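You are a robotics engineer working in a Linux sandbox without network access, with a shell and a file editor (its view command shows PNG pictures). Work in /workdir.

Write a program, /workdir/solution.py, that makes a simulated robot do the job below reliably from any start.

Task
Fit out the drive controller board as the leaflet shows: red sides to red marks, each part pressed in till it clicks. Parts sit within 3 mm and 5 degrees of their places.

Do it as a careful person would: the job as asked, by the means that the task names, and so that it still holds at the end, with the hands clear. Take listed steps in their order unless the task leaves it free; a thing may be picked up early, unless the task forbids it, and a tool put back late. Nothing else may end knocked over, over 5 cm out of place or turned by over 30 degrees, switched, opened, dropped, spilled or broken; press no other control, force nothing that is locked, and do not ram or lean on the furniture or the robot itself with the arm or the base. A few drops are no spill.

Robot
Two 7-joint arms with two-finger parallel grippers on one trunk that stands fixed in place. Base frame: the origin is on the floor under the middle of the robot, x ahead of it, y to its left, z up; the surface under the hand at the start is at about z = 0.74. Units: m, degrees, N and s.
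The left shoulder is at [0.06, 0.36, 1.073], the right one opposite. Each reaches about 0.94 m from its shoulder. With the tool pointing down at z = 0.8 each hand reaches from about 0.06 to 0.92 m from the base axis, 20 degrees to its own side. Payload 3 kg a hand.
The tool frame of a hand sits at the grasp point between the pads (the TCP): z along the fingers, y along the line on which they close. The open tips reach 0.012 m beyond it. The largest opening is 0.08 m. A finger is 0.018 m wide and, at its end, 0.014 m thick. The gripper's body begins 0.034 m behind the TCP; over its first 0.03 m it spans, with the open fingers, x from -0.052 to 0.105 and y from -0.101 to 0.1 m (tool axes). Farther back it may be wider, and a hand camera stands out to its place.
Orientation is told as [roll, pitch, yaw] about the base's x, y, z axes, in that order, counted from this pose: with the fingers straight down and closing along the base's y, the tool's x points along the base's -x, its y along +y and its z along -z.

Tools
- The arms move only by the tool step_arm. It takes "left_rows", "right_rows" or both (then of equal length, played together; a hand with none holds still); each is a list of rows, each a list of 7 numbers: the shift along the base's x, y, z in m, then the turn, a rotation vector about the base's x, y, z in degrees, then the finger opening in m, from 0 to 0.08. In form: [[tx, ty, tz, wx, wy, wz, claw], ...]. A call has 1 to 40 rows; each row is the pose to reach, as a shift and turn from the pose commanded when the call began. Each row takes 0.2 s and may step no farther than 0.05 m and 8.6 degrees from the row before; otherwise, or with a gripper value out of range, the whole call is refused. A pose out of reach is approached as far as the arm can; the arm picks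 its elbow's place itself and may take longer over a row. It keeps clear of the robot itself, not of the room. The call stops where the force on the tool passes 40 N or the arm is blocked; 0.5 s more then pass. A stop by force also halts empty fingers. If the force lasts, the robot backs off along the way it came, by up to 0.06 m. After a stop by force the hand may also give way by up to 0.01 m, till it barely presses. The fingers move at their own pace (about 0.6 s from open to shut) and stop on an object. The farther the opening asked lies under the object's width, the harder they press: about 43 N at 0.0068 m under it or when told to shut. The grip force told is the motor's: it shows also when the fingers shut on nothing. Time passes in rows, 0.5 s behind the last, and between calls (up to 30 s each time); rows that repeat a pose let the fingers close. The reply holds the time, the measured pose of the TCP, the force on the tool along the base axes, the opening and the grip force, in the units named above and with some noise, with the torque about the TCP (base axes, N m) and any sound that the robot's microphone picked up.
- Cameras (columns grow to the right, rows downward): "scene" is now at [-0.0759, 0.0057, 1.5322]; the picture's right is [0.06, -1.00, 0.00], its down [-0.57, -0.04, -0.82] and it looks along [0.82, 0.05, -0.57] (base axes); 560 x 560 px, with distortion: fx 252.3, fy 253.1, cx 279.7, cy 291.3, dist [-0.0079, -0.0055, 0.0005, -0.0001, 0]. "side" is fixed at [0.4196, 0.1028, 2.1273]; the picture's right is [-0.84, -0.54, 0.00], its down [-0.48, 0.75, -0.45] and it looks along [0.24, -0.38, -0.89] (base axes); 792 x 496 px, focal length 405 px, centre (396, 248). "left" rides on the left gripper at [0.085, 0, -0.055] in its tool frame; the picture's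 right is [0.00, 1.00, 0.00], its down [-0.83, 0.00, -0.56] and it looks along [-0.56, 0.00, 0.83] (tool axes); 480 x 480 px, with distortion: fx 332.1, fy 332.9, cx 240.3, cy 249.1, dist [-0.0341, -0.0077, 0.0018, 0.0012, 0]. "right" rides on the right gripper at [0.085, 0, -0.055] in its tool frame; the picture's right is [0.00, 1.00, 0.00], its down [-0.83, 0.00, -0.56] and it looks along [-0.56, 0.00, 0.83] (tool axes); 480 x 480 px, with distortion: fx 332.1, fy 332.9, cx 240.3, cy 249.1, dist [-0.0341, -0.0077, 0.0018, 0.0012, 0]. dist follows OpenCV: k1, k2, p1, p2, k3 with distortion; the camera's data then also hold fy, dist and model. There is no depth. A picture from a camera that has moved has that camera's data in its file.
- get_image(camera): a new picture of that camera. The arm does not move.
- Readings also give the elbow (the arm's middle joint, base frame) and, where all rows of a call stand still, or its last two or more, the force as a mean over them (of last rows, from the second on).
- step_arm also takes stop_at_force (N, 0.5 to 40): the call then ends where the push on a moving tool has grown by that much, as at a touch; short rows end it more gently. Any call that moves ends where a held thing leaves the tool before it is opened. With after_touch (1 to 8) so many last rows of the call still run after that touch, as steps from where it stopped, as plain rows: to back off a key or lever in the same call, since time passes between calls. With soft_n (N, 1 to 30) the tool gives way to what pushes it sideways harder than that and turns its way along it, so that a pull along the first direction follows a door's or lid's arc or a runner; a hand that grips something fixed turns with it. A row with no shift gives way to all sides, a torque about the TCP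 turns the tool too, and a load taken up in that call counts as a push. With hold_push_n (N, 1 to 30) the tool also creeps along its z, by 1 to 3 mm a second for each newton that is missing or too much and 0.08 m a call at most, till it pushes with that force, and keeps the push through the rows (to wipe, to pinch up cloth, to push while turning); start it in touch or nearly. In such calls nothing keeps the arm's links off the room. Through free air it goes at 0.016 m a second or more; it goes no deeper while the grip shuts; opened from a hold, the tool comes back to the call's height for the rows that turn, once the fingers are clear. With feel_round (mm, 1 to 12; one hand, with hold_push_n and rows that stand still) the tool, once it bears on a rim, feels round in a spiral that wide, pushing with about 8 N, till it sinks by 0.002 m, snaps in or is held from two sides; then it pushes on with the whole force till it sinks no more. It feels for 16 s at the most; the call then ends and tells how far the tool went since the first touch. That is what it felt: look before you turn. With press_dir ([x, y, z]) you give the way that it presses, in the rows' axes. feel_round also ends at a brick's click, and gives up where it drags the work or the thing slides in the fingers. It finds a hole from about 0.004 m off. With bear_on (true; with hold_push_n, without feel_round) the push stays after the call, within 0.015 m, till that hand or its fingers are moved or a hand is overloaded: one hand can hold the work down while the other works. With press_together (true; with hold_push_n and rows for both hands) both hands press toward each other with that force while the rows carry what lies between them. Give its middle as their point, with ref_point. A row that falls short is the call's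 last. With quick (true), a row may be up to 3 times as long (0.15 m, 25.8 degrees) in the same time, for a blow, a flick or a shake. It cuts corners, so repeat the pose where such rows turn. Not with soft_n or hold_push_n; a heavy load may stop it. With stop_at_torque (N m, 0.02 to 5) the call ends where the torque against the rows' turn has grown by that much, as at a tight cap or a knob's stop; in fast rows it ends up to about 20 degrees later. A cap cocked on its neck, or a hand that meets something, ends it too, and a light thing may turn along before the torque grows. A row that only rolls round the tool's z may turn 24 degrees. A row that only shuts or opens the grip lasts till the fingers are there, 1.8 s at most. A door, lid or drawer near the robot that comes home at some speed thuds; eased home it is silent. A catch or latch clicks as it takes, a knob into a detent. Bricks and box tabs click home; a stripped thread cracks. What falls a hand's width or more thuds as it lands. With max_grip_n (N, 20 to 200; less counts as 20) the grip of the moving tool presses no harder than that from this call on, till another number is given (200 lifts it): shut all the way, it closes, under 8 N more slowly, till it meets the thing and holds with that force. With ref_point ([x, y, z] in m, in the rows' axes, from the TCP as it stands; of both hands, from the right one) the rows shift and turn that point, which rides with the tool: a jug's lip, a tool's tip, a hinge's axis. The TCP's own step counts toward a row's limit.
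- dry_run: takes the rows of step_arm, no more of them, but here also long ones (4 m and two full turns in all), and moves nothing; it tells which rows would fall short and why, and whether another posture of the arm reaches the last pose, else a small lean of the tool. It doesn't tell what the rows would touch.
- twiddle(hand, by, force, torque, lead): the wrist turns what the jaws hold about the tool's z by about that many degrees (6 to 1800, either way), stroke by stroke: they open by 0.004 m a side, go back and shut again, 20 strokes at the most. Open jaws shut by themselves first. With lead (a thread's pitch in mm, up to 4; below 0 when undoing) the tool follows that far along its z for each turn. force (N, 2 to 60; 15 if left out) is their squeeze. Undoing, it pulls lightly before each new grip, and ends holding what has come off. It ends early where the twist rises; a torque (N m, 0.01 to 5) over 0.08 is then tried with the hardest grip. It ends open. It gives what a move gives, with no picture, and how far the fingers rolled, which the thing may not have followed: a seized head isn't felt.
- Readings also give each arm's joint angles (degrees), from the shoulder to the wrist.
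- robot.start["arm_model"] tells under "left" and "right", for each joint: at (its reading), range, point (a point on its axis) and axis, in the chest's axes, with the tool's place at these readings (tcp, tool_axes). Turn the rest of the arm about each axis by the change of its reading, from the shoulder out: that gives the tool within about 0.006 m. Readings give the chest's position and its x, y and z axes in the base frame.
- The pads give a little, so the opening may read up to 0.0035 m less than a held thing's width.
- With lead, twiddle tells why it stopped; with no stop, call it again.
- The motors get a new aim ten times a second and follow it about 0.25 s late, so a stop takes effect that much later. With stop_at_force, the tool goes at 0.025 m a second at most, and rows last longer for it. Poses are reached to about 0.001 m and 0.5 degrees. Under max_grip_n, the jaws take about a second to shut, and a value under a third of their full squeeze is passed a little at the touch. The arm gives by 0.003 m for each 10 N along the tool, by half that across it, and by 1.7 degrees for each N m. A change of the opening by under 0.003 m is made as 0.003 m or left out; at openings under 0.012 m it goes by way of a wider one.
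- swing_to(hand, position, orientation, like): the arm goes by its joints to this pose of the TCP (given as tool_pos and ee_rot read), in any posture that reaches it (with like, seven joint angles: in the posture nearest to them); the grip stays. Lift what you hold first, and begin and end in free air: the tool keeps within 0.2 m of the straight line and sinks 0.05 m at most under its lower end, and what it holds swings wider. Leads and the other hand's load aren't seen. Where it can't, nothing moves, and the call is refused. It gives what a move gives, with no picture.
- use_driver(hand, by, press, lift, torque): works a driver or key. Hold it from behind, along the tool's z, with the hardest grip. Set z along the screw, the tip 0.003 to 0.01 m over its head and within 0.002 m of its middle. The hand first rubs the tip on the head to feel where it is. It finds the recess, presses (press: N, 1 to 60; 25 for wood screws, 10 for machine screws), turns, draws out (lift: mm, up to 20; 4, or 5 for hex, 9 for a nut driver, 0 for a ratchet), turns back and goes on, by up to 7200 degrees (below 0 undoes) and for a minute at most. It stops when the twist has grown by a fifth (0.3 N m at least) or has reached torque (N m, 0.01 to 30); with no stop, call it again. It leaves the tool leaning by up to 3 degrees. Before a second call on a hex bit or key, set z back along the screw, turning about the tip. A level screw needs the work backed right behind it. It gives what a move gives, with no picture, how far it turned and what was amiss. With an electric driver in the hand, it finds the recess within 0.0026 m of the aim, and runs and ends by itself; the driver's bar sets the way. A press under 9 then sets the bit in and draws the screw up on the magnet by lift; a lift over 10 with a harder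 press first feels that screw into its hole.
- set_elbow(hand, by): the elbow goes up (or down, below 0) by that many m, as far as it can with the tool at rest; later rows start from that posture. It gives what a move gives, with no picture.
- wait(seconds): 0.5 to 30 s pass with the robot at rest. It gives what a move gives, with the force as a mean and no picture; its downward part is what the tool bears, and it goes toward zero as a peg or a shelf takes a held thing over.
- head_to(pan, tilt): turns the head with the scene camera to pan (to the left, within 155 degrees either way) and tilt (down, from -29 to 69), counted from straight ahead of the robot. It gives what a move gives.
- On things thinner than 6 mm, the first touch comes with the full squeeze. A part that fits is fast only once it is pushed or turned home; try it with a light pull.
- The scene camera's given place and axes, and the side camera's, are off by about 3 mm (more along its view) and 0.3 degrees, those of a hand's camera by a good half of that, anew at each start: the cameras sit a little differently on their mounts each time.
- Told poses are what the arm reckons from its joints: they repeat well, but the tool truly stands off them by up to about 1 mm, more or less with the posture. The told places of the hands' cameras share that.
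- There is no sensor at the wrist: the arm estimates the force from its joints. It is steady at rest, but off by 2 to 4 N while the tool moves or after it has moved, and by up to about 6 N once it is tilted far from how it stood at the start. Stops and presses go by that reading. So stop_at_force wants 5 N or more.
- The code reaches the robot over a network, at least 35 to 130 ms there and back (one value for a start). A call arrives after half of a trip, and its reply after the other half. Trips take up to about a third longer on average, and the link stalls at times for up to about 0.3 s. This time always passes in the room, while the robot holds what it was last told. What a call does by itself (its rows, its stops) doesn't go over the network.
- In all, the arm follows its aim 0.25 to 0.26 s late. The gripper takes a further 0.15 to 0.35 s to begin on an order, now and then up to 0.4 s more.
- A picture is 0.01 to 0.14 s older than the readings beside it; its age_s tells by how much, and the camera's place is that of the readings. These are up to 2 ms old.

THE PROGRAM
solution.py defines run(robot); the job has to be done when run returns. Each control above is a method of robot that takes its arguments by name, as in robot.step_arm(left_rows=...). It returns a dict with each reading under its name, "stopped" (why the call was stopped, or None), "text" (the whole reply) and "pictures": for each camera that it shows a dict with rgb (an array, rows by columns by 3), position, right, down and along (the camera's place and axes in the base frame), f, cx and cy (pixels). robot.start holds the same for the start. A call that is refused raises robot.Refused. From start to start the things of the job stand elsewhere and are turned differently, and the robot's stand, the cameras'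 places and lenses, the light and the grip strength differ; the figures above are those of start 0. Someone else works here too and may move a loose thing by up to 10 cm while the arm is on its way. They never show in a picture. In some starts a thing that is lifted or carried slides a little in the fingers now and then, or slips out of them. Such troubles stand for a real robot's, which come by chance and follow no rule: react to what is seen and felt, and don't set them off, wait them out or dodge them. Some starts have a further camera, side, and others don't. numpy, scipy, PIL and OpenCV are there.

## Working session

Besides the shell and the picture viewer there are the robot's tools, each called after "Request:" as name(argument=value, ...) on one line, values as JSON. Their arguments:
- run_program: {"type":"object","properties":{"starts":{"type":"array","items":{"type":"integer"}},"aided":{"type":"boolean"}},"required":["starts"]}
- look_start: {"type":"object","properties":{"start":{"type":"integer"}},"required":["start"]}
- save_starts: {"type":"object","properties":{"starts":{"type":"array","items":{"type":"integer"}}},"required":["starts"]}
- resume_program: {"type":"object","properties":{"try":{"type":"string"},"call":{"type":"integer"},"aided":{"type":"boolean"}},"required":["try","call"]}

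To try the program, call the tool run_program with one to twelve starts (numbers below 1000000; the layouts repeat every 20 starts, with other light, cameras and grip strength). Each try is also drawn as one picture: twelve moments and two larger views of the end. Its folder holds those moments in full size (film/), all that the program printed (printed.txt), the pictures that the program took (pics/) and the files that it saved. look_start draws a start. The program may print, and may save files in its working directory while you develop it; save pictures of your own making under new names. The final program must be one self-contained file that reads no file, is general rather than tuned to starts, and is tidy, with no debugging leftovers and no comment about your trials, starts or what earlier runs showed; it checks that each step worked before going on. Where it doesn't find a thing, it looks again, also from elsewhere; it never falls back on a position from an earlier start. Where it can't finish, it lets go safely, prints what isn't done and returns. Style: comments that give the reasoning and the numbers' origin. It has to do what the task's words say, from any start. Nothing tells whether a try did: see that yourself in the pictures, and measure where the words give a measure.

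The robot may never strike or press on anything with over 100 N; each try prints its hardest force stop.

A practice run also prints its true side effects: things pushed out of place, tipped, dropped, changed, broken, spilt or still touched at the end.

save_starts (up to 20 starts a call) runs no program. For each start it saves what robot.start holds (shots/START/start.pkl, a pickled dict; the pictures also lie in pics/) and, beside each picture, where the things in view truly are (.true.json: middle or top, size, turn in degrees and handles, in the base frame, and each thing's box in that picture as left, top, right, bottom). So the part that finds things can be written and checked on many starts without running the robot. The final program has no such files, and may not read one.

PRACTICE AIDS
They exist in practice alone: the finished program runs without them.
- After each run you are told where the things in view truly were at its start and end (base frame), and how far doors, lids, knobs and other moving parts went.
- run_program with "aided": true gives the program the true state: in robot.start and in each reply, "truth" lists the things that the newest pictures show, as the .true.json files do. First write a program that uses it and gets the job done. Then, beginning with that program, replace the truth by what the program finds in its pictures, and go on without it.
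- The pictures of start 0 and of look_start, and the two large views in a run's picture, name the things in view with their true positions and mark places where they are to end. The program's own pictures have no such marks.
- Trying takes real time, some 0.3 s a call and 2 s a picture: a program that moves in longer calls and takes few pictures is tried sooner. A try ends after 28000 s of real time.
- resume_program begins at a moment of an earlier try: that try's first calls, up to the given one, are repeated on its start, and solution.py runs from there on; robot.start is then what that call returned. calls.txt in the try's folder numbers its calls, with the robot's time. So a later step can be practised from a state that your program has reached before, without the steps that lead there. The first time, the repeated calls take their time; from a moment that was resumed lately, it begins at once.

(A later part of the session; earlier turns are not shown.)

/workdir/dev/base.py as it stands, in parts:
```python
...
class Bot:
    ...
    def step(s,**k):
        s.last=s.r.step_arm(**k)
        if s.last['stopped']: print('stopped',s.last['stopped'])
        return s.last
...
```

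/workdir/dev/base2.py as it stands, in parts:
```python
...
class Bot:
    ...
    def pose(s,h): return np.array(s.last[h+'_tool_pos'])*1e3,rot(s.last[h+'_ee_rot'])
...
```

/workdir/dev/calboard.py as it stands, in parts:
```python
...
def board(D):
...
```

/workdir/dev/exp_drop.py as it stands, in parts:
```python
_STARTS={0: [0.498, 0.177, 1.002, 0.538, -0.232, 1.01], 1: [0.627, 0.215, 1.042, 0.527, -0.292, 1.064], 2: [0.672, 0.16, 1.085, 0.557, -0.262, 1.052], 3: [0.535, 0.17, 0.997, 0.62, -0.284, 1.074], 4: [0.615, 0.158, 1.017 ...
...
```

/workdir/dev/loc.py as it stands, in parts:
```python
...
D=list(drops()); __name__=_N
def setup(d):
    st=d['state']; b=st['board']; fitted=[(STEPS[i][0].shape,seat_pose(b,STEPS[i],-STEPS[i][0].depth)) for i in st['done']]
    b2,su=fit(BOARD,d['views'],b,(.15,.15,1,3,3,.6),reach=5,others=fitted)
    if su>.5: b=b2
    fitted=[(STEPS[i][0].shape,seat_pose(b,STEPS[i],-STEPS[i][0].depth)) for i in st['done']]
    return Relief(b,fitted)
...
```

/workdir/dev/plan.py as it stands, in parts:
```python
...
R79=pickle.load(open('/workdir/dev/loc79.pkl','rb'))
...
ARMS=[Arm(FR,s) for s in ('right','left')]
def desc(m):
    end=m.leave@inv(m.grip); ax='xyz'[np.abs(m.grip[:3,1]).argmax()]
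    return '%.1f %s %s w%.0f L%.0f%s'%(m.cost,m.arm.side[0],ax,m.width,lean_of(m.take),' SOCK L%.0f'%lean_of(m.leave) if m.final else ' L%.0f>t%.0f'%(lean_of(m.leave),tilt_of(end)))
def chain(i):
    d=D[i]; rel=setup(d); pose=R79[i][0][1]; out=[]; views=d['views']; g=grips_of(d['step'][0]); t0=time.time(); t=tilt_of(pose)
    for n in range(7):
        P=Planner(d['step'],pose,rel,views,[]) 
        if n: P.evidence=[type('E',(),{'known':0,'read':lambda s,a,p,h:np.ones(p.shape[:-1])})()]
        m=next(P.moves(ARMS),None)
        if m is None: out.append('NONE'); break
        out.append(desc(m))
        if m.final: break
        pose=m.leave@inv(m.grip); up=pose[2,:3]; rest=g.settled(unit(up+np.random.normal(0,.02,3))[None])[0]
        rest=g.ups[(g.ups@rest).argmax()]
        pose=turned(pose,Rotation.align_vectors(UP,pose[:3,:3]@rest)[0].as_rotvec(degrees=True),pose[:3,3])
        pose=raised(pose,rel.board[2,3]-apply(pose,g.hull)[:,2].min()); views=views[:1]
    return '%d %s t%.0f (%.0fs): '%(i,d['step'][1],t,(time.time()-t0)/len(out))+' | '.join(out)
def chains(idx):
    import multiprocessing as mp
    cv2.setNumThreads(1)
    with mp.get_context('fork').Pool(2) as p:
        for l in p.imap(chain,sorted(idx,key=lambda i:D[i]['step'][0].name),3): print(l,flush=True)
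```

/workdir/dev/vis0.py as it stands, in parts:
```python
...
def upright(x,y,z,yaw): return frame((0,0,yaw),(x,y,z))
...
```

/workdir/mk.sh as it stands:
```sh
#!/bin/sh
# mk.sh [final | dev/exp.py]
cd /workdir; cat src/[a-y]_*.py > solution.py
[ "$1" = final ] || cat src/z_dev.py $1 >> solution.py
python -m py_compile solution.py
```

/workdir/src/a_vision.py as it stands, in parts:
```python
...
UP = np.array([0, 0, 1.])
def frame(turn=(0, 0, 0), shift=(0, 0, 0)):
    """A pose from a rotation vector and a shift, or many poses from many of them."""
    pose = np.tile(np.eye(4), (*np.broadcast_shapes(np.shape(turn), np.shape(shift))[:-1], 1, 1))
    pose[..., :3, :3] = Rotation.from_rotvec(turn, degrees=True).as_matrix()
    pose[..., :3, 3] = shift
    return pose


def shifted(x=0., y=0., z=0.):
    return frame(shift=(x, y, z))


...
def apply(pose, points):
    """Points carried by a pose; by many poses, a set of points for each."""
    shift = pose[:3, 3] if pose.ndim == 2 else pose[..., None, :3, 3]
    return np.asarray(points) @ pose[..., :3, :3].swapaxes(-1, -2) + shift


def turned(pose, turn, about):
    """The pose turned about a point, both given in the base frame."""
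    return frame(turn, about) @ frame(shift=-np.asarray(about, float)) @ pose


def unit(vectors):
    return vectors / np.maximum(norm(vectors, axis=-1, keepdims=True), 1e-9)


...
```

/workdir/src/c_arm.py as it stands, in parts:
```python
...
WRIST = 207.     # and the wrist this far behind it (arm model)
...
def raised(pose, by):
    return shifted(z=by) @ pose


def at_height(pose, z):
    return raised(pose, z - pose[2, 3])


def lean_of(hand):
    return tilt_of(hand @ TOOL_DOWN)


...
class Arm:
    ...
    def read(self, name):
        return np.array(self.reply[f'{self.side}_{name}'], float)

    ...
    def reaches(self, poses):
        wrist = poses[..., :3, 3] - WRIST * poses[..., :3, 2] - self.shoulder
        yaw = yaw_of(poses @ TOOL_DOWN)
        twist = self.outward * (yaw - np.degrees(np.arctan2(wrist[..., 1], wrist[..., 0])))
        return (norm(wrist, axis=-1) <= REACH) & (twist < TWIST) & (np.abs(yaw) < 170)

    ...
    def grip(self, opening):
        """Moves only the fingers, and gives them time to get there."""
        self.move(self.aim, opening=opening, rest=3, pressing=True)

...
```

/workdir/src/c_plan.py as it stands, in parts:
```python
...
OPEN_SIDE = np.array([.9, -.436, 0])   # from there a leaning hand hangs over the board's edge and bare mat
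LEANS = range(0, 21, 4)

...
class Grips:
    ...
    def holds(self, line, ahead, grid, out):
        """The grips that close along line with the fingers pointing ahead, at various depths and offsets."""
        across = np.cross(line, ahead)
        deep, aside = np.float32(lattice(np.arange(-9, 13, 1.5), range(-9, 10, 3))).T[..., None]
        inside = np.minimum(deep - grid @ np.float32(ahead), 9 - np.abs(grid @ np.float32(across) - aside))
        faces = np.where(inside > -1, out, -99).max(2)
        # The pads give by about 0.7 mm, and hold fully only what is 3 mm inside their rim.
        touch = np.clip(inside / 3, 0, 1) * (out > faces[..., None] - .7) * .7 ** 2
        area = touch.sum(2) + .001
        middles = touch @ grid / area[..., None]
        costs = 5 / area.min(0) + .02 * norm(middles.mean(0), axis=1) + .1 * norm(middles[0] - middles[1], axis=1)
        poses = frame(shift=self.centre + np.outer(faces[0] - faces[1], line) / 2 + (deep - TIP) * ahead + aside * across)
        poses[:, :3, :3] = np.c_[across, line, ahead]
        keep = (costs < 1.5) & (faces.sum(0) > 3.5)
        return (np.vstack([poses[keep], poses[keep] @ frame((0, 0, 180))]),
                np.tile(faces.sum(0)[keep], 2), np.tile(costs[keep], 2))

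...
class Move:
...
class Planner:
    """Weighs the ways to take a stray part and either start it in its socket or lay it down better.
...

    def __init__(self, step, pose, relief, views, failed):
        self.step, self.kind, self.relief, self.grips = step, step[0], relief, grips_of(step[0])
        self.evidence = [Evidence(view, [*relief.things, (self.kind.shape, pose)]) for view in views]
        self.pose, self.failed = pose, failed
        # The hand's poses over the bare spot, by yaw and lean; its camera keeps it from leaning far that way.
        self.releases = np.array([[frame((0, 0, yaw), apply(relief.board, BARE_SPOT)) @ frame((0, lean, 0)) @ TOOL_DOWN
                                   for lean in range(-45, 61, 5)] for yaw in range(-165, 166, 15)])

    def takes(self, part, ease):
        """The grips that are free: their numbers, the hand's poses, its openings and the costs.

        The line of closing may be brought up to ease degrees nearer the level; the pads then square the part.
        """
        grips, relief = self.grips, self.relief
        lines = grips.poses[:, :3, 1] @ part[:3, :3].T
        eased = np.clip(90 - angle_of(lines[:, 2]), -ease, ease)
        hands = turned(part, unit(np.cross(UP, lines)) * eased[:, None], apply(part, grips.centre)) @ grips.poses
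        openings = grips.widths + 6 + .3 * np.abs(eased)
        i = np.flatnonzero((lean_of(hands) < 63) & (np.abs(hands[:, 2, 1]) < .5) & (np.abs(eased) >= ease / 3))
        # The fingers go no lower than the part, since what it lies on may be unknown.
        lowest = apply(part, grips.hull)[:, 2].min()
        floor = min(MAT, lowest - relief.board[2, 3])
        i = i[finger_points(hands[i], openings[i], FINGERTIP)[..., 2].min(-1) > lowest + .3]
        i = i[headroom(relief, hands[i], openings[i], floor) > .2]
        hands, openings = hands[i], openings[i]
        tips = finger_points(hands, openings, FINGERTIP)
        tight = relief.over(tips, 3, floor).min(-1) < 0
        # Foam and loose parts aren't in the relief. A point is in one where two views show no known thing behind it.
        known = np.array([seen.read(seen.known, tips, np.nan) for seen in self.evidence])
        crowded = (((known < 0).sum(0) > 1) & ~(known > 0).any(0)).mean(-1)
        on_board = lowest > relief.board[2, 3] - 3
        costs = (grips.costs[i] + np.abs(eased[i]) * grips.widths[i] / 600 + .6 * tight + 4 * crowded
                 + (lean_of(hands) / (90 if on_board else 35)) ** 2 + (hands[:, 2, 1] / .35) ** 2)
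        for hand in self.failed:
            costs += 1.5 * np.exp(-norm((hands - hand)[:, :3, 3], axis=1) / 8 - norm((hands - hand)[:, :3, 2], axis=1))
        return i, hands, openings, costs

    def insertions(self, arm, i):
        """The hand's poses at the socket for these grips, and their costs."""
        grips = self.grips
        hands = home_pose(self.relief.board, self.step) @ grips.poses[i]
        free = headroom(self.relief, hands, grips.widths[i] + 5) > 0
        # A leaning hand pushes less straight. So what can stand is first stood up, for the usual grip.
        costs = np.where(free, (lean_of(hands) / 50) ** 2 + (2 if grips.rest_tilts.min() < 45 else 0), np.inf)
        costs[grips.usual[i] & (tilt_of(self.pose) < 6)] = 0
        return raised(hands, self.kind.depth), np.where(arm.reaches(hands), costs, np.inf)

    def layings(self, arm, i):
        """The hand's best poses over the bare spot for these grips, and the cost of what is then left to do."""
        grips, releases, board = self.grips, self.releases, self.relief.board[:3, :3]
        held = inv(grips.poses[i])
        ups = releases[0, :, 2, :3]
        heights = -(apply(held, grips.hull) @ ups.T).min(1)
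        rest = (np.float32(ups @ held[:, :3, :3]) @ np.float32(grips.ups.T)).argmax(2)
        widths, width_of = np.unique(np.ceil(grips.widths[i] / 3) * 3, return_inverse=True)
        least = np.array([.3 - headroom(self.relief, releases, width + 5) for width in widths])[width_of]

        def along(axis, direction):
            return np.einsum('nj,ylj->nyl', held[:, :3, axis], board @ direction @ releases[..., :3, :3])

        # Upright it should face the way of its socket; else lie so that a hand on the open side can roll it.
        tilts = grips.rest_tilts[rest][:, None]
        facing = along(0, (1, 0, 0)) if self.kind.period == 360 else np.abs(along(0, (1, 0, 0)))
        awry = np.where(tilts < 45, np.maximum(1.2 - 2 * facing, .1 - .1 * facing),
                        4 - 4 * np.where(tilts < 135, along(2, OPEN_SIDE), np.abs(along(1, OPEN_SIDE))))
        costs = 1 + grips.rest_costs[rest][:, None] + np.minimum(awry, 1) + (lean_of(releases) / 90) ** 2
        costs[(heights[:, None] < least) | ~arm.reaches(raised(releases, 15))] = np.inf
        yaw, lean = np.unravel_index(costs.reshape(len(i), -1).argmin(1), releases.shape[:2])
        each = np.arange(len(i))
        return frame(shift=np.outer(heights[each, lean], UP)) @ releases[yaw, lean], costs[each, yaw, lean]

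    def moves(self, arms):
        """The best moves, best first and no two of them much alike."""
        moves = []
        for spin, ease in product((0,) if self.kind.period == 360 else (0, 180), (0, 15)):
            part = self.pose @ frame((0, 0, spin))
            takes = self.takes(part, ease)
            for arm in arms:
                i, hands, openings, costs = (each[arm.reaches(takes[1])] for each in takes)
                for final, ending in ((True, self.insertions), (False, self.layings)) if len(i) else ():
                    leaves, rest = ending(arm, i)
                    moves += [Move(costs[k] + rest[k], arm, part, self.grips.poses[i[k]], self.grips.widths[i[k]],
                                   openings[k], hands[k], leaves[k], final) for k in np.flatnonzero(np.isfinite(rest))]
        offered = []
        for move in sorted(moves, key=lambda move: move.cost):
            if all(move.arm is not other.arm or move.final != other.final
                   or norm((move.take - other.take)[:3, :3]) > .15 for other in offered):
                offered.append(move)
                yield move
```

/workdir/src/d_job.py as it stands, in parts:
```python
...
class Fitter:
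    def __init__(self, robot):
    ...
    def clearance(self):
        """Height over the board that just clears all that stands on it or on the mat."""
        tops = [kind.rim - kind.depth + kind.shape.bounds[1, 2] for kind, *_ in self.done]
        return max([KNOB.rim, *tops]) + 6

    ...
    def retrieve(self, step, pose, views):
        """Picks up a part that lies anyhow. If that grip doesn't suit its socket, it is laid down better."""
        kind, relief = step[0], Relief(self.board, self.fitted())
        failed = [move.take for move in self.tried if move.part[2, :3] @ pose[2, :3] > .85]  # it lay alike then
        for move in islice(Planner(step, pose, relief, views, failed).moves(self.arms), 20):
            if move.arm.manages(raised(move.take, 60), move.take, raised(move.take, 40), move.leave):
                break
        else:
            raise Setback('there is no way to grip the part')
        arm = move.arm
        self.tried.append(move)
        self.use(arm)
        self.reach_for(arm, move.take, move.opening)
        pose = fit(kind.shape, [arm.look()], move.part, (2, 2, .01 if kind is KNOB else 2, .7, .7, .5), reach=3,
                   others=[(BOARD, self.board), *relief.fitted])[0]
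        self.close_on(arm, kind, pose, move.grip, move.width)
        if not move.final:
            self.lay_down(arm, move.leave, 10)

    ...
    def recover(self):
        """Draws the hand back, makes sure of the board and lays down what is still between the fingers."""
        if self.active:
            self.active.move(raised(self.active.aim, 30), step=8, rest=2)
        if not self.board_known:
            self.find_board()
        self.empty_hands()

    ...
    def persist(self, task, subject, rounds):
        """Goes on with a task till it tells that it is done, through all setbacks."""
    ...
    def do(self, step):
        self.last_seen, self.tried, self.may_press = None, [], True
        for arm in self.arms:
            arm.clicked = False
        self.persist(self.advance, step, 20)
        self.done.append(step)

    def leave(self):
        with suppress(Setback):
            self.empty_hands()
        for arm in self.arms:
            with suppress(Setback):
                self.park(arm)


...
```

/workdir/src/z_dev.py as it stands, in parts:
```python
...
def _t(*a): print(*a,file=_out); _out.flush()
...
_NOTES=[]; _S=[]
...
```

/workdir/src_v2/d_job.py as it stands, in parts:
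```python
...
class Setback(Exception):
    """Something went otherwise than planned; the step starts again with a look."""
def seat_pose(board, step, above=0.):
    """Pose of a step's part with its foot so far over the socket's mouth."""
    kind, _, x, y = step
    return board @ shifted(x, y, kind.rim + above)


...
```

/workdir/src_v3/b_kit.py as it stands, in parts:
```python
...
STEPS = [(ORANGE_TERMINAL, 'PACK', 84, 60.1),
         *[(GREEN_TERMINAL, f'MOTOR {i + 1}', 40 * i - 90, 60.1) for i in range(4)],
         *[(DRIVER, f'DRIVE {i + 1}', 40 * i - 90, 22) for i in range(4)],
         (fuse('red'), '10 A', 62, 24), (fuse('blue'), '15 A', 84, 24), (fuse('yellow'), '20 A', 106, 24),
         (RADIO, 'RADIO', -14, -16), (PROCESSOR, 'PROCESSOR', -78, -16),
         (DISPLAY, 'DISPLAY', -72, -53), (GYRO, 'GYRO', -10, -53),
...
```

View /tmp/a.png

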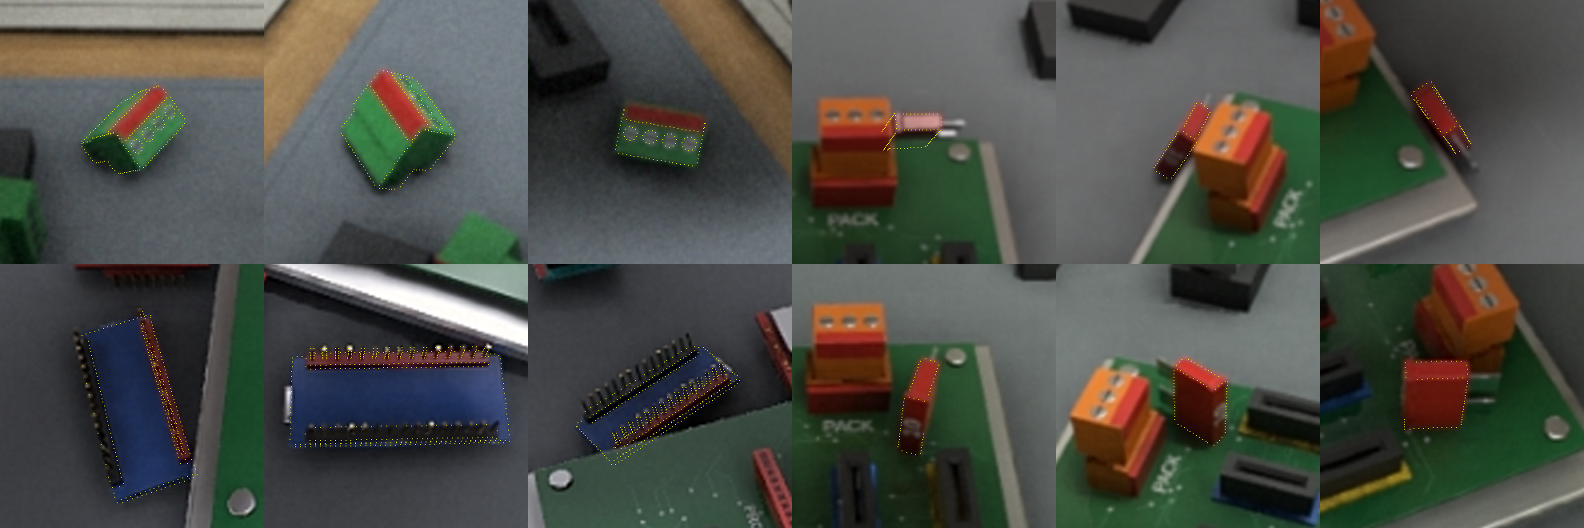

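```bash
cd /workdir; python - <<'E'
exec(open('/workdir/dev/plan.py').read())
for i in (3,62,31):
    d=D[i]; rel=setup(d); pose=R79[i][0][1]; P=Planner(d['step'],pose,rel,d['views'],[])
    print(i,pose[:3,3],apply(inv(rel.board),apply(pose,d['step'][0].shape.middle)),'lowest',apply(pose,P.grips.hull)[:,2].min()-rel.board[2,3]); print(pose[:3,:3])
    for ease in (0,15):
        k,h,o,c=P.takes(pose,ease); print(' ease',ease,len(k),'lean',np.percentile(lean_of(h),[0,50,100]) if len(k) else '',[int(a.reaches(h).sum()) for a in ARMS])
        for a in ARMS:
            if len(k): print('   min wrist',norm(h[:,:3,3]-WRIST*h[:,:3,2]-a.shoulder,axis=1).min())
    if i==31:
        for m in islice(P.moves(ARMS),12): print(desc(m))
        g=P.grips
        for ax in range(3):
            sl=slice(72*ax,72*ax+72,2); print(ax,np.c_[np.arange(0,360,10),g.rest_tilts[sl],g.rest_costs[sl]].round(1).T)
E
```

```text
3 [841.88  62.7  752.49] [-110.51  144.7   -11.13] lowest -19.013695198423534
[[-0.83 -0.34 -0.45]
 [ 0.56 -0.54 -0.63]
 [-0.03 -0.77  0.64]]
 ease 0 0 lean  [0, 0]
 ease 15 0 lean  [0, 0]
62 [ 779.08 -166.7   759.68] [105.72  86.07  -7.13] lowest -16.22458316121299
[[ 0.86  0.5  -0.08]
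 [ 0.04  0.09  0.99]
 [ 0.51 -0.86  0.06]]
 ease 0 2 lean [44.69 47.19 49.68] [0, 0]
   min wrist 906.8075649147972
   min wrist 1021.3757168104793
 ease 15 0 lean  [0, 0]
31 [650.93  85.89 763.47] [-141.78  -39.67  -10.78] lowest -17.221503077976195
[[-0.93 -0.37  0.05]
 [-0.37  0.93  0.01]
 [-0.05 -0.   -1.  ]]
 ease 0 4 lean [ 6.97  9.46 11.96] [1, 4]
   min wrist 783.4179292056215
   min wrist 684.3759696340886
 ease 15 0 lean  [0, 0]
5.5 r y w16 L7 L5>t175
5.5 l y w16 L7 L5>t175
5.5 l y w16 L7 L5>t175
0 [[  0.   10.   20.   30.   40.   50.   60.   70.   80.   90.  100.  110.  120.  130.  140.  150.  160.  170.  180.  190.  200.  210.  220.  230.  240.  250.  260.  270.  280.  290.  300.  310.
  320.  330.  340.  350. ]
 [ 90.   90.   89.9  89.1  88.1   4.3   0.9   0.7   0.7   0.7   0.7   0.7   0.6  27.2  88.2  89.2  89.9  90.   90.  113.  155.1 170.5 177.4 177.2 177.4 177.6 177.6 177.9 177.8 177.6 177.8 177.6
  177.7 171.7 156.3 112.8]
 [  1.5   1.5   1.7   1.9   2.2   1.    0.5   0.2   0.1   0.    0.1   0.2   0.5   0.7   2.2   1.9   1.7   1.5   1.5   2.    3.7   4.2   4.2   3.8   3.4   3.2   3.    3.    3.    3.2   3.4   3.8
    4.2   4.2   3.7   2. ]]
1 [[  0.   10.   20.   30.   40.   50.   60.   70.   80.   90.  100.  110.  120.  130.  140.  150.  160.  170.  180.  190.  200.  210.  220.  230.  240.  250.  260.  270.  280.  290.  300.  310.
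  320.  330.  340.  350. ]
 [  0.7   0.7   0.6   0.6   0.7   0.8   0.6   0.8   0.6   0.7   0.8 177.3 177.3 177.3 177.1 177.4 177.5 177.9 177.9 177.4 177.5 177.8 177.2 177.3 178.1 177.8 177.9  89.9   0.6   0.8   0.6   0.9
    0.8   0.6   0.8   0.9]
 [  0.    0.1   0.2   0.5   0.8   1.3   1.8   2.4   3.2   4.    5.1   5.6   4.9   4.3   3.9   3.5   3.2   3.    3.    3.    3.1   3.3   3.7   4.1   4.6   5.2   5.9   2.7   3.2   2.4   1.8   1.3
    0.8   0.5   0.2   0.1]]
2 [[  0.   10.   20.   30.   40.   50.   60.   70.   80.   90.  100.  110.  120.  130.  140.  150.  160.  170.  180.  190.  200.  210.  220.  230.  240.  250.  260.  270.  280.  290.  300.  310.
  320.  330.  340.  350. ]
 [  0.7   0.6   1.   90.   90.   90.   90.   90.   90.   90.   90.   90.   90.   90.   90.   90.   89.9  89.9  89.9  89.9  90.   90.   90.   90.   90.   90.   90.   90.   90.   90.   90.   90.
   90.   90.    0.8   0.7]
 [  4.    4.    4.2   3.4   2.8   2.3   1.9   1.7   1.5   1.5   1.5   1.7   1.9   2.3   2.8   3.4   3.1   2.9   2.7   2.9   3.5   3.4   2.7   2.3   1.9   1.7   1.6   1.5   1.5   1.7   1.9   2.3
    2.7   3.3   4.3   4. ]]
```

```bash
cd /workdir
python - <<'E'
s=open('src/c_plan.py').read()
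s=s.replace("keep = (costs < 1.5) &","keep = (costs < 4) &")
s=s.replace('''    def takes(self, part, ease):
        """The grips that are free: their numbers, the hand's poses, its openings and the costs.

        The line of closing may be brought up to ease degrees nearer the level; the pads then square the part.
        """''','''    def takes(self, part, ease, twist):
        """The grips that are free: their numbers, the hand's poses, its openings and the costs.

        The line of closing is brought up to ease degrees nearer the level and turned by twist about the
        upright. The pads then square the part.
        """''')
s=s.replace('''        hands = turned(part, unit(np.cross(UP, lines)) * eased[:, None], apply(part, grips.centre)) @ grips.poses
        openings = grips.widths + 6 + .3 * np.abs(eased)
''','''        centre = apply(part, grips.centre)
        hands = turned(part, unit(np.cross(UP, lines)) * eased[:, None], centre) @ grips.poses
        hands = turned(hands, twist * UP, centre)
        openings = grips.widths + 6 + .3 * np.abs(eased) + .5 * abs(twist)
''')
s=s.replace("(hands[:, 2, 1] / .35) ** 2)","(hands[:, 2, 1] / .35) ** 2 + abs(twist) / 10)")
old=s[s.index("        moves = []\n        for spin"):]
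new='''        spins, offered = (0,) if self.kind.period == 360 else (0, 180), []
        for twists in (0,), (-20, 20), (-40, 40):  # a twisted grip is a last resort, to get the part out of a corner
            moves = []
            for spin, ease, twist in product(spins, (0, 15), twists):
                part = self.pose @ frame((0, 0, spin))
                takes = self.takes(part, ease, twist)
                for arm, final in product(arms, (False,) if twist else (False, True)):
                    i, hands, openings, costs = (each[arm.reaches(takes[1])] for each in takes)
                    if len(i):
                        leaves, rest = (self.insertions if final else self.layings)(arm, i)
                        moves += [Move(cost, arm, part, self.grips.poses[k], self.grips.widths[k], *poses, final)
                                  for cost, k, *poses in zip(costs + rest, i, openings, hands, leaves) if cost < 12]
            for move in sorted(moves, key=lambda move: move.cost):
                if all(move.arm is not other.arm or move.final != other.final
                       or norm((move.take - other.take)[:3, :3]) > .15 for other in offered):
                    offered.append(move)
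                    yield move
'''
s=s.replace(old,new); open('src/c_plan.py','w').write(s)
s=open('dev/plan.py').read()
s=s.replace("P=Planner(d['step'],pose,rel,views,[]) ","P=Planner(d['step'],pose,rel,views,[m.take for m in tried if m.part[2,:3]@pose[2,:3]>.85])").replace("    for n in range(7):","    tried=[]\n    for n in range(7):").replace("        out.append(desc(m))\n","        out.append(desc(m)); tried.append(m)\n")
open('dev/plan.py','w').write(s)
E
python - <<'E'
exec(open('/workdir/dev/plan.py').read())
chains(range(79))
E
```

```text
10 15 A t40 (3s): 0.3 r x w5 L24 SOCK L16
28 15 A t90 (1s): 2.7 r y w19 L0 L0>t90 | 1.4 r y w19 L60 SOCK L25
41 15 A t0 (2s): 0.0 r x w5 L0 SOCK L0
53 15 A t40 (2s): 0.2 r x w5 L24 SOCK L16
63 15 A t41 (2s): 0.3 r x w5 L31 SOCK L10
14 DISPLAY t2 (1s): 1.1 r y w26 L2 L0>t0 | 0.6 r x w40 L12 SOCK L12
32 DISPLAY t48 (1s): 1.4 r y w26 L33 L10>t5 | 1.7 r y w26 L0 L0>t0 | 1.2 r x w40 L20 SOCK L20
43 DISPLAY t1 (1s): 0.0 r x w40 L1 SOCK L0
57 DISPLAY t1 (2s): 0.0 r x w40 L1 SOCK L0
67 DISPLAY t0 (1s): 0.6 r x w40 L0 SOCK L0
74 DISPLAY t2 (2s): 0.0 r x w40 L2 SOCK L0
5 DRIVE 1 t0 (2s): 0.0 l x w9 L4 SOCK L4
6 DRIVE 2 t2 (2s): 0.5 l x w9 L10 SOCK L8
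7 DRIVE 3 t1 (2s): 0.1 l x w9 L1 SOCK L0
8 DRIVE 4 t1 (2s): 0.4 l x w9 L5 SOCK L4
24 DRIVE 1 t0 (2s): 0.1 l x w9 L4 SOCK L4
25 DRIVE 3 t1 (2s): 0.0 l x w9 L5 SOCK L4
26 DRIVE 4 t38 (2s): 1.3 r y w15 L28 L10>t0 | 0.0 r x w9 L0 SOCK L0
37 DRIVE 1 t1 (2s): 0.1 l x w9 L1 SOCK L0
38 DRIVE 2 t38 (2s): 1.4 l y w9 L38 L0>t0 | 0.0 r x w9 L0 SOCK L0
39 DRIVE 3 t108 (1s): 3.0 r x w9 L23 L60>t25 | 0.0 r x w9 L0 SOCK L0
48 DRIVE 1 t1 (2s): 0.1 l x w9 L1 SOCK L0
49 DRIVE 2 t1 (2s): 0.1 l x w9 L1 SOCK L0
50 DRIVE 3 t37 (2s): 1.4 r y w15 L3 L25>t10 | 0.0 r x w9 L0 SOCK L0
51 DRIVE 4 t15 (2s): 1.3 r y w15 L5 L5>t5 | 0.0 r x w9 L0 SOCK L0
1 MOTOR 1 t90 (2s): 2.6 l y w13 L2 L0>t90 | 1.5 r y w13 L35 L45>t10 | 0.0 l x w21 L0 SOCK L0
2 MOTOR 2 t89 (2s): 2.9 l z w20 L1 L0>t90 | 1.5 r y w13 L35 L45>t10 | 0.0 r x w21 L0 SOCK L0
3 MOTOR 3 t50 (2s): 3.8 l x w21 L25 L20>t5 | 0.0 r x w21 L0 SOCK L0
4 MOTOR 4 t1 (2s): 0.2 l x w21 L13 SOCK L12
20 MOTOR 1 t89 (1s): 2.6 l x w21 L1 L0>t90 | 1.6 r x w21 L40 L40>t10 | 0.0 l x w21 L0 SOCK L0
21 MOTOR 2 t89 (1s): 2.6 l x w21 L1 L0>t90 | 1.6 r x w21 L40 L40>t10 | 0.0 r x w21 L0 SOCK L0
22 MOTOR 3 t89 (1s): 2.6 l x w21 L1 L0>t90 | 1.6 r x w21 L40 L40>t10 | 0.0 r x w21 L0 SOCK L0
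23 MOTOR 4 t90 (1s): 2.8 l x w21 L10 L10>t90 | 1.6 r x w21 L40 L40>t10 | 0.0 r x w21 L0 SOCK L0
15 GYRO t3 (1s): 1.1 r y w18 L3 L0>t0 | 0.0 r x w22 L0 SOCK L0
33 GYRO t1 (2s): 0.7 r x w22 L1 SOCK L0
44 GYRO t3 (1s): 1.1 r y w18 L3 L0>t0 | 0.0 r x w22 L0 SOCK L0
58 GYRO t170 (1s): 7.4 r x w22 L0 L0>t180 | 3.2 r y w18 L40 L40>t90 | 1.5 r y w18 L40 L30>t10 | 0.0 r x w22 L0 SOCK L0
68 GYRO t8 (1s): 1.2 r x w22 L8 L0>t0 | 0.0 r x w22 L0 SOCK L0
75 GYRO t77 (1s): 1.9 r y w18 L7 L50>t20 | 0.0 r x w22 L0 SOCK L0
18 SPEED t0 (3s): 1.3 r x w19 L0 SOCK L0
36 SPEED t0 (2s): 0.0 r x w19 L0 SOCK L0
47 SPEED t88 (2s): 2.7 r z w16 L2 L25>t90 | 1.6 r y w19 L35 L40>t15 | 0.0 r x w19 L0 SOCK L0
61 SPEED t1 (2s): 1.1 r y w19 L1 L0>t0 | 0.0 r x w19 L0 SOCK L0
71 SPEED t1 (2s): 0.2 r x w19 L15 SOCK L16
78 SPEED t1 (2s): 0.0 r x w19 L1 SOCK L0
0 PACK t89 (2s): 2.3 r y w13 L19 L45>t25 | 0.0 r x w16 L0 SOCK L0
19 PACK t2 (2s): 0.0 r x w16 L2 SOCK L0
13 PROCESSOR t1 (2s): 0.0 l x w46 L1 SOCK L0
31 PROCESSOR t177 (1s): 5.5 r y w16 L7 L5>t175 | 4.1 r y w18 L0 L0>t180 | 4.3 r y w18 L5 L0>t175 | 4.9 r y w18 L20 L15>t180 | 5.2 r y w18 L35 L30>t175 | 5.0 r y w16 L5 L0>t180 | 5.4 r x w44 L40 L40>t100
56 PROCESSOR t44 (1s): 1.9 r x w46 L29 L10>t5 | 1.2 r y w18 L0 L0>t0 | 1.0 r x w46 L20 SOCK L20
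66 PROCESSOR t1 (1s): 0.0 l x w46 L1 SOCK L0
73 PROCESSOR t1 (1s): 0.0 l x w46 L1 SOCK L0
12 RADIO t3 (1s): 1.7 l x w34 L17 L15>t5 | 0.0 r x w34 L0 SOCK L0
30 RADIO t0 (1s): 1.1 r y w22 L0 L0>t0 | 0.0 r x w34 L0 SOCK L0
55 RADIO t2 (2s): 1.5 r x w34 L2 L0>t0 | 0.0 r x w34 L12 SOCK L12
65 RADIO t0 (1s): 1.8 l x w34 L20 L15>t5 | 0.0 r x w34 L0 SOCK L0
72 RADIO t28 (1s): 1.3 r y w22 L13 L10>t5 | 0.0 r x w34 L12 SOCK L12
9 10 A t1 (2s): 0.8 r y w19 L1 SOCK L0
27 10 A t87 (2s): 2.6 r y w19 L27 SOCK L60
40 10 A t91 (2s): 3.1 r x w5 L51 SOCK L40
52 10 A t89 (1s): 2.7 r y w19 L2 L0>t90 | 1.4 r y w19 L60 SOCK L25
62 10 A t87 (2s): 4.8 r z w20 L6 L20>t90 | 0.9 r x w5 L60 SOCK L30
16 RELAY 1 t49 (2s): 1.4 r x w22 L30 L15>t5 | 0.0 r x w22 L0 SOCK L0
17 RELAY 2 t58 (2s): 1.4 r y w15 L8 L40>t10 | 0.0 r x w22 L0 SOCK L0
34 RELAY 1 t90 (2s): 2.4 r y w15 L25 L60>t5 | 0.0 r x w22 L0 SOCK L0
35 RELAY 2 t95 (1s): 2.9 r z w25 L14 L10>t90 | 1.6 r x w22 L45 L40>t5 | 0.0 r x w22 L0 SOCK L0
45 RELAY 1 t95 (2s): 2.6 r x w22 L32 L60>t5 | 0.0 r x w22 L0 SOCK L0
46 RELAY 2 t90 (1s): 2.9 r z w25 L3 L30>t90 | 1.6 r x w22 L45 L40>t5 | 0.0 r x w22 L0 SOCK L0
59 RELAY 1 t22 (3s): 1.2 r x w22 L18 L5>t1 | 0.0 r x w22 L0 SOCK L0
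60 RELAY 2 t22 (3s): 1.2 r x w22 L8 L10>t5 | 0.0 r x w22 L0 SOCK L0
69 RELAY 1 t95 (2s): 3.0 r z w25 L6 L30>t90 | 1.6 r x w22 L45 L40>t5 | 0.0 r x w22 L0 SOCK L0
70 RELAY 2 t59 (2s): 1.4 r y w15 L9 L40>t10 | 0.0 r x w22 L0 SOCK L0
76 RELAY 1 t89 (2s): 2.3 r x w22 L24 L60>t5 | 0.0 r x w22 L0 SOCK L0
77 RELAY 2 t92 (1s): 2.9 r z w25 L6 L20>t90 | 1.6 r x w22 L45 L40>t5 | 0.0 r x w22 L0 SOCK L0
11 20 A t87 (1s): 2.7 r y w19 L3 L0>t90 | 1.4 r y w19 L60 SOCK L25
29 20 A t78 (1s): 2.6 r y w19 L23 SOCK L55
42 20 A t38 (2s): 0.4 r x w5 L23 SOCK L15
54 20 A t34 (2s): 0.3 r x w5 L14 SOCK L20
64 20 A t81 (1s): 4.1 r z w20 L3 L0>t90 | 1.4 r y w19 L60 SOCK L25
```

```bash
cd /workdir
python - <<'E'
s=open('src/c_plan.py').read()
s=s.replace('''LEANS = range''','''FACING = np.array([.866, .5, 0])       # and a part whose x runs this way has room for a finger at each end
LEANS = range''')
s=s.replace("facing = along(0, (1, 0, 0)) if self.kind.period == 360 else np.abs(along(0, (1, 0, 0)))","facing = along(0, FACING) if self.kind.period == 360 else np.abs(along(0, FACING))")
s=s.replace("np.maximum(1.2 - 2 * facing, .1 - .1 * facing)","np.maximum(1.2 - 2 * facing, .3 - .3 * facing)")
s=s.replace("# Upright it should face the way of its socket;","# Upright it should face about the way of its socket;")
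s=s.replace("(lean_of(hands) / 50) ** 2 + (2 if","(lean_of(hands) / 40) ** 2 + (2 if")
s=s.replace('''        for hand in self.failed:
            costs += 1.5 * np.exp(-norm((hands - hand)[:, :3, 3], axis=1) / 8 - norm((hands - hand)[:, :3, 2], axis=1))
''','''        for move in self.failed:  # what came to nothing before: the same faces, and more so the very same grip
            change = norm((hands - move.take)[:, :3, 3], axis=1) / 8 + norm((hands - move.take)[:, :3, 2], axis=1)
            costs += .7 * np.abs(grips.poses[i, :3, 1] @ move.grip[:3, 1]) + np.exp(-change)
''')
s=s.replace('''    def __init__(self, step, pose, relief, views, failed):''','''    def __init__(self, step, pose, relief, views, tried):''')
s=s.replace("        self.pose, self.failed = pose, failed\n","        self.pose, self.failed = pose, [move for move in tried if move.part[2, :3] @ pose[2, :3] > .85]\n")
open('src/c_plan.py','w').write(s)
s=open('src/d_job.py').read()
s=s.replace("        failed = [move.take for move in self.tried if move.part[2, :3] @ pose[2, :3] > .85]  # it lay alike then\n","")
s=s.replace("Planner(step, pose, relief, views, failed)","Planner(step, pose, relief, views, self.tried)")
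open('src/d_job.py','w').write(s)
s=open('dev/plan.py').read()
s=s.replace("[m.take for m in tried if m.part[2,:3]@pose[2,:3]>.85]","tried"); open('dev/plan.py','w').write(s)
E
python - <<'E'
exec(open('/workdir/dev/plan.py').read())
chains([14,32,31,56,12,30,55,72,27,29,40,62,58,15,26,61,0])
E
head -1 dev/exp_drop.py > dev/exp2.py
cat >> dev/exp2.py <<'E'
def _which(robot):
    p=np.r_[robot.start['left_tool_pos'],robot.start['right_tool_pos']]
    return min(_STARTS,key=lambda i:norm(p-_STARTS[i]))
_insert0=Fitter.insert; _dropped=set(); _MODE={}
def _insert_drop(f,arm,step):
    kind=step[0]; mode=_MODE.get(step[1],'')
    if step[1] in _dropped or not mode: return _insert0(f,arm,step)
    _dropped.add(step[1])
    if mode=='press':
        d=Fitter.drive
        def light(s,arm,step,held,gentle,firm,room): return d(s,arm,step,held,gentle,min(firm,9) if kind.lead>5 else firm,kind.lead+1.1)
        Fitter.drive=light
        try: return _insert0(f,arm,step)
        finally: Fitter.drive=d
    top=seat_pose(f.board,step,f.clearance()-kind.rim)@inv(arm.held)
    a=at_height(arm.aim,top[2,3]); u=_rng.uniform(0,1.15)
    if u<.12:
        mid=raised(arm.aim,_rng.uniform(0,20)); arm.move(mid); arm.grip(arm.gap+8)
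    elif u<1:
        mid=top.copy(); mid[:3,3]=a[:3,3]+u*(top[:3,3]-a[:3,3])
        back=a[:3,3]-top[:3,3]; back*=min(1,45/norm(back)/u)*u
        pre=shifted(*back)@mid; arm.move(a,pre,rest=0)
        arm.move(pre,mid,shifted(*-back*.5)@mid,opening=kind.width+10,step=30,rest=2)
    else:
        arm.move(a,top); arm.move(seat_pose(f.board,step,_rng.uniform(2,12))@shifted(*_rng.normal(0,.5,2))@inv(arm.held),step=5,stop_at_force=8); mid=arm.aim
        arm.grip(kind.width+5)
    _t('  !DROP u %.2f'%u,mid[:3,3]); e=Setback('drop',mid[:3,3]); _NOTES.pop(); raise e
Fitter.insert=_insert_drop
def _run(robot):
    global _rng
    n=_which(robot); _rng=np.random.default_rng([n,_SEED]); plan=_PLAN(n); f=Fitter(robot); res=[]
    for arm in f.arms[::-1]: f.persist(f.calibrate,arm,4)
    for i,mode in plan:
        _MODE[STEPS[i][1]]=mode
        try: f.do(STEPS[i])
        except Unfinished as e: res.append('FAILED %s %s'%(STEPS[i][1],e)); f.recover()
    f.leave(); print(res or 'ok',end=' ')
E
cat > dev/p1.py <<'E'
_SEED=1
def _PLAN(n):
    return {0:[(0,'drop'),(5,'drop'),(9,'drop')],1:[(1,'drop'),(10,'drop'),(12,'drop')],2:[(2,'drop'),(13,'drop'),(16,'drop')],3:[(11,'drop'),(14,'drop'),(18,'drop')],
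     4:[(3,'drop'),(15,'drop'),(17,'drop')],5:[(4,'drop'),(6,'drop'),(9,'drop')],6:[(10,'drop'),(11,'drop'),(16,'drop')],7:[(0,'drop'),(7,'drop'),(18,'drop')],
     8:[(0,'press'),(2,'press'),(5,'press'),(9,'press'),(12,'press'),(13,'press'),(15,'')],9:[(3,'press'),(8,'press'),(11,'press'),(14,'press'),(16,'press'),(18,'press')],
     10:[(0,''),(1,''),(2,''),(3,''),(5,''),(9,''),(15,''),(16,'')],11:[(1,'drop'),(2,'drop'),(3,'drop')]}[n]
E
./mk.sh "dev/exp2.py dev/p1.py"
```

```text
14 DISPLAY t2 (2s): 1.1 r y w26 L2 L0>t0 | 0.0 r x w40 L0 SOCK L0
32 DISPLAY t48 (1s): 1.4 r y w26 L33 L10>t5 | 0.0 r x w40 L0 SOCK L0
26 DRIVE 4 t38 (1s): 1.3 r y w15 L28 L10>t0 | 0.0 r x w9 L0 SOCK L0
58 GYRO t170 (1s): 7.4 r x w22 L0 L0>t180 | 3.2 r y w18 L40 L40>t90 | 1.5 r y w18 L40 L30>t10 | 0.0 r x w22 L0 SOCK L0
15 GYRO t3 (1s): 1.1 r y w18 L3 L0>t0 | 0.0 r x w22 L0 SOCK L0
61 SPEED t1 (2s): 1.1 r y w19 L1 L0>t0 | 0.0 r x w19 L0 SOCK L0
0 PACK t89 (1s): 2.3 r y w13 L19 L45>t25 | 0.0 r x w16 L0 SOCK L0
31 PROCESSOR t177 (1s): 5.5 r y w16 L7 L5>t175 | 4.8 r y w18 L0 L0>t180 | 5.0 r x w44 L40 L40>t100 | 2.3 r x w46 L60 L30>t15 | 0.0 r x w46 L0 SOCK L0
56 PROCESSOR t44 (1s): 1.9 r x w46 L29 L10>t5 | 0.0 r x w46 L0 SOCK L0
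12 RADIO t3 (1s): 1.7 l x w34 L17 L15>t5 | 0.7 r x w34 L0 SOCK L0
30 RADIO t0 (1s): 1.1 r y w22 L0 L0>t0 | 0.0 r x w34 L0 SOCK L0
55 RADIO t2 (1s): 1.5 r x w34 L2 L0>t0 | 0.7 r x w34 L0 SOCK L0
72 RADIO t28 (1s): 1.3 r y w22 L13 L10>t5 | 0.0 r x w34 L0 SOCK L0
27 10 A t87 (1s): 2.7 r y w19 L2 L5>t90 | 2.2 r y w19 L60 SOCK L25
40 10 A t91 (2s): 3.4 r x w5 L16 L15>t90 | 1.8 r x w5 L60 SOCK L30
62 10 A t87 (2s): 4.8 r z w20 L6 L20>t90 | 1.1 r x w5 L60 SOCK L30
29 20 A t78 (1s): 3.2 r y w19 L33 SOCK L45
```

```bash
cd /workdir
python - <<'E'
s=open('src/c_plan.py').read()
s=s.replace("""        self.pose, self.failed = pose, [move for move in tried if move.part[2, :3] @ pose[2, :3] > .85]
""","""        self.pose = pose
        self.failed = [move for move in tried
                       if move.part[2, :3] @ pose[2, :3] > .85 and norm((move.part - pose)[:3, 3]) < 25]
""")
open('src/c_plan.py','w').write(s)
E
./mk.sh "dev/exp2.py dev/p1.py"
```

```text
(no output)
```

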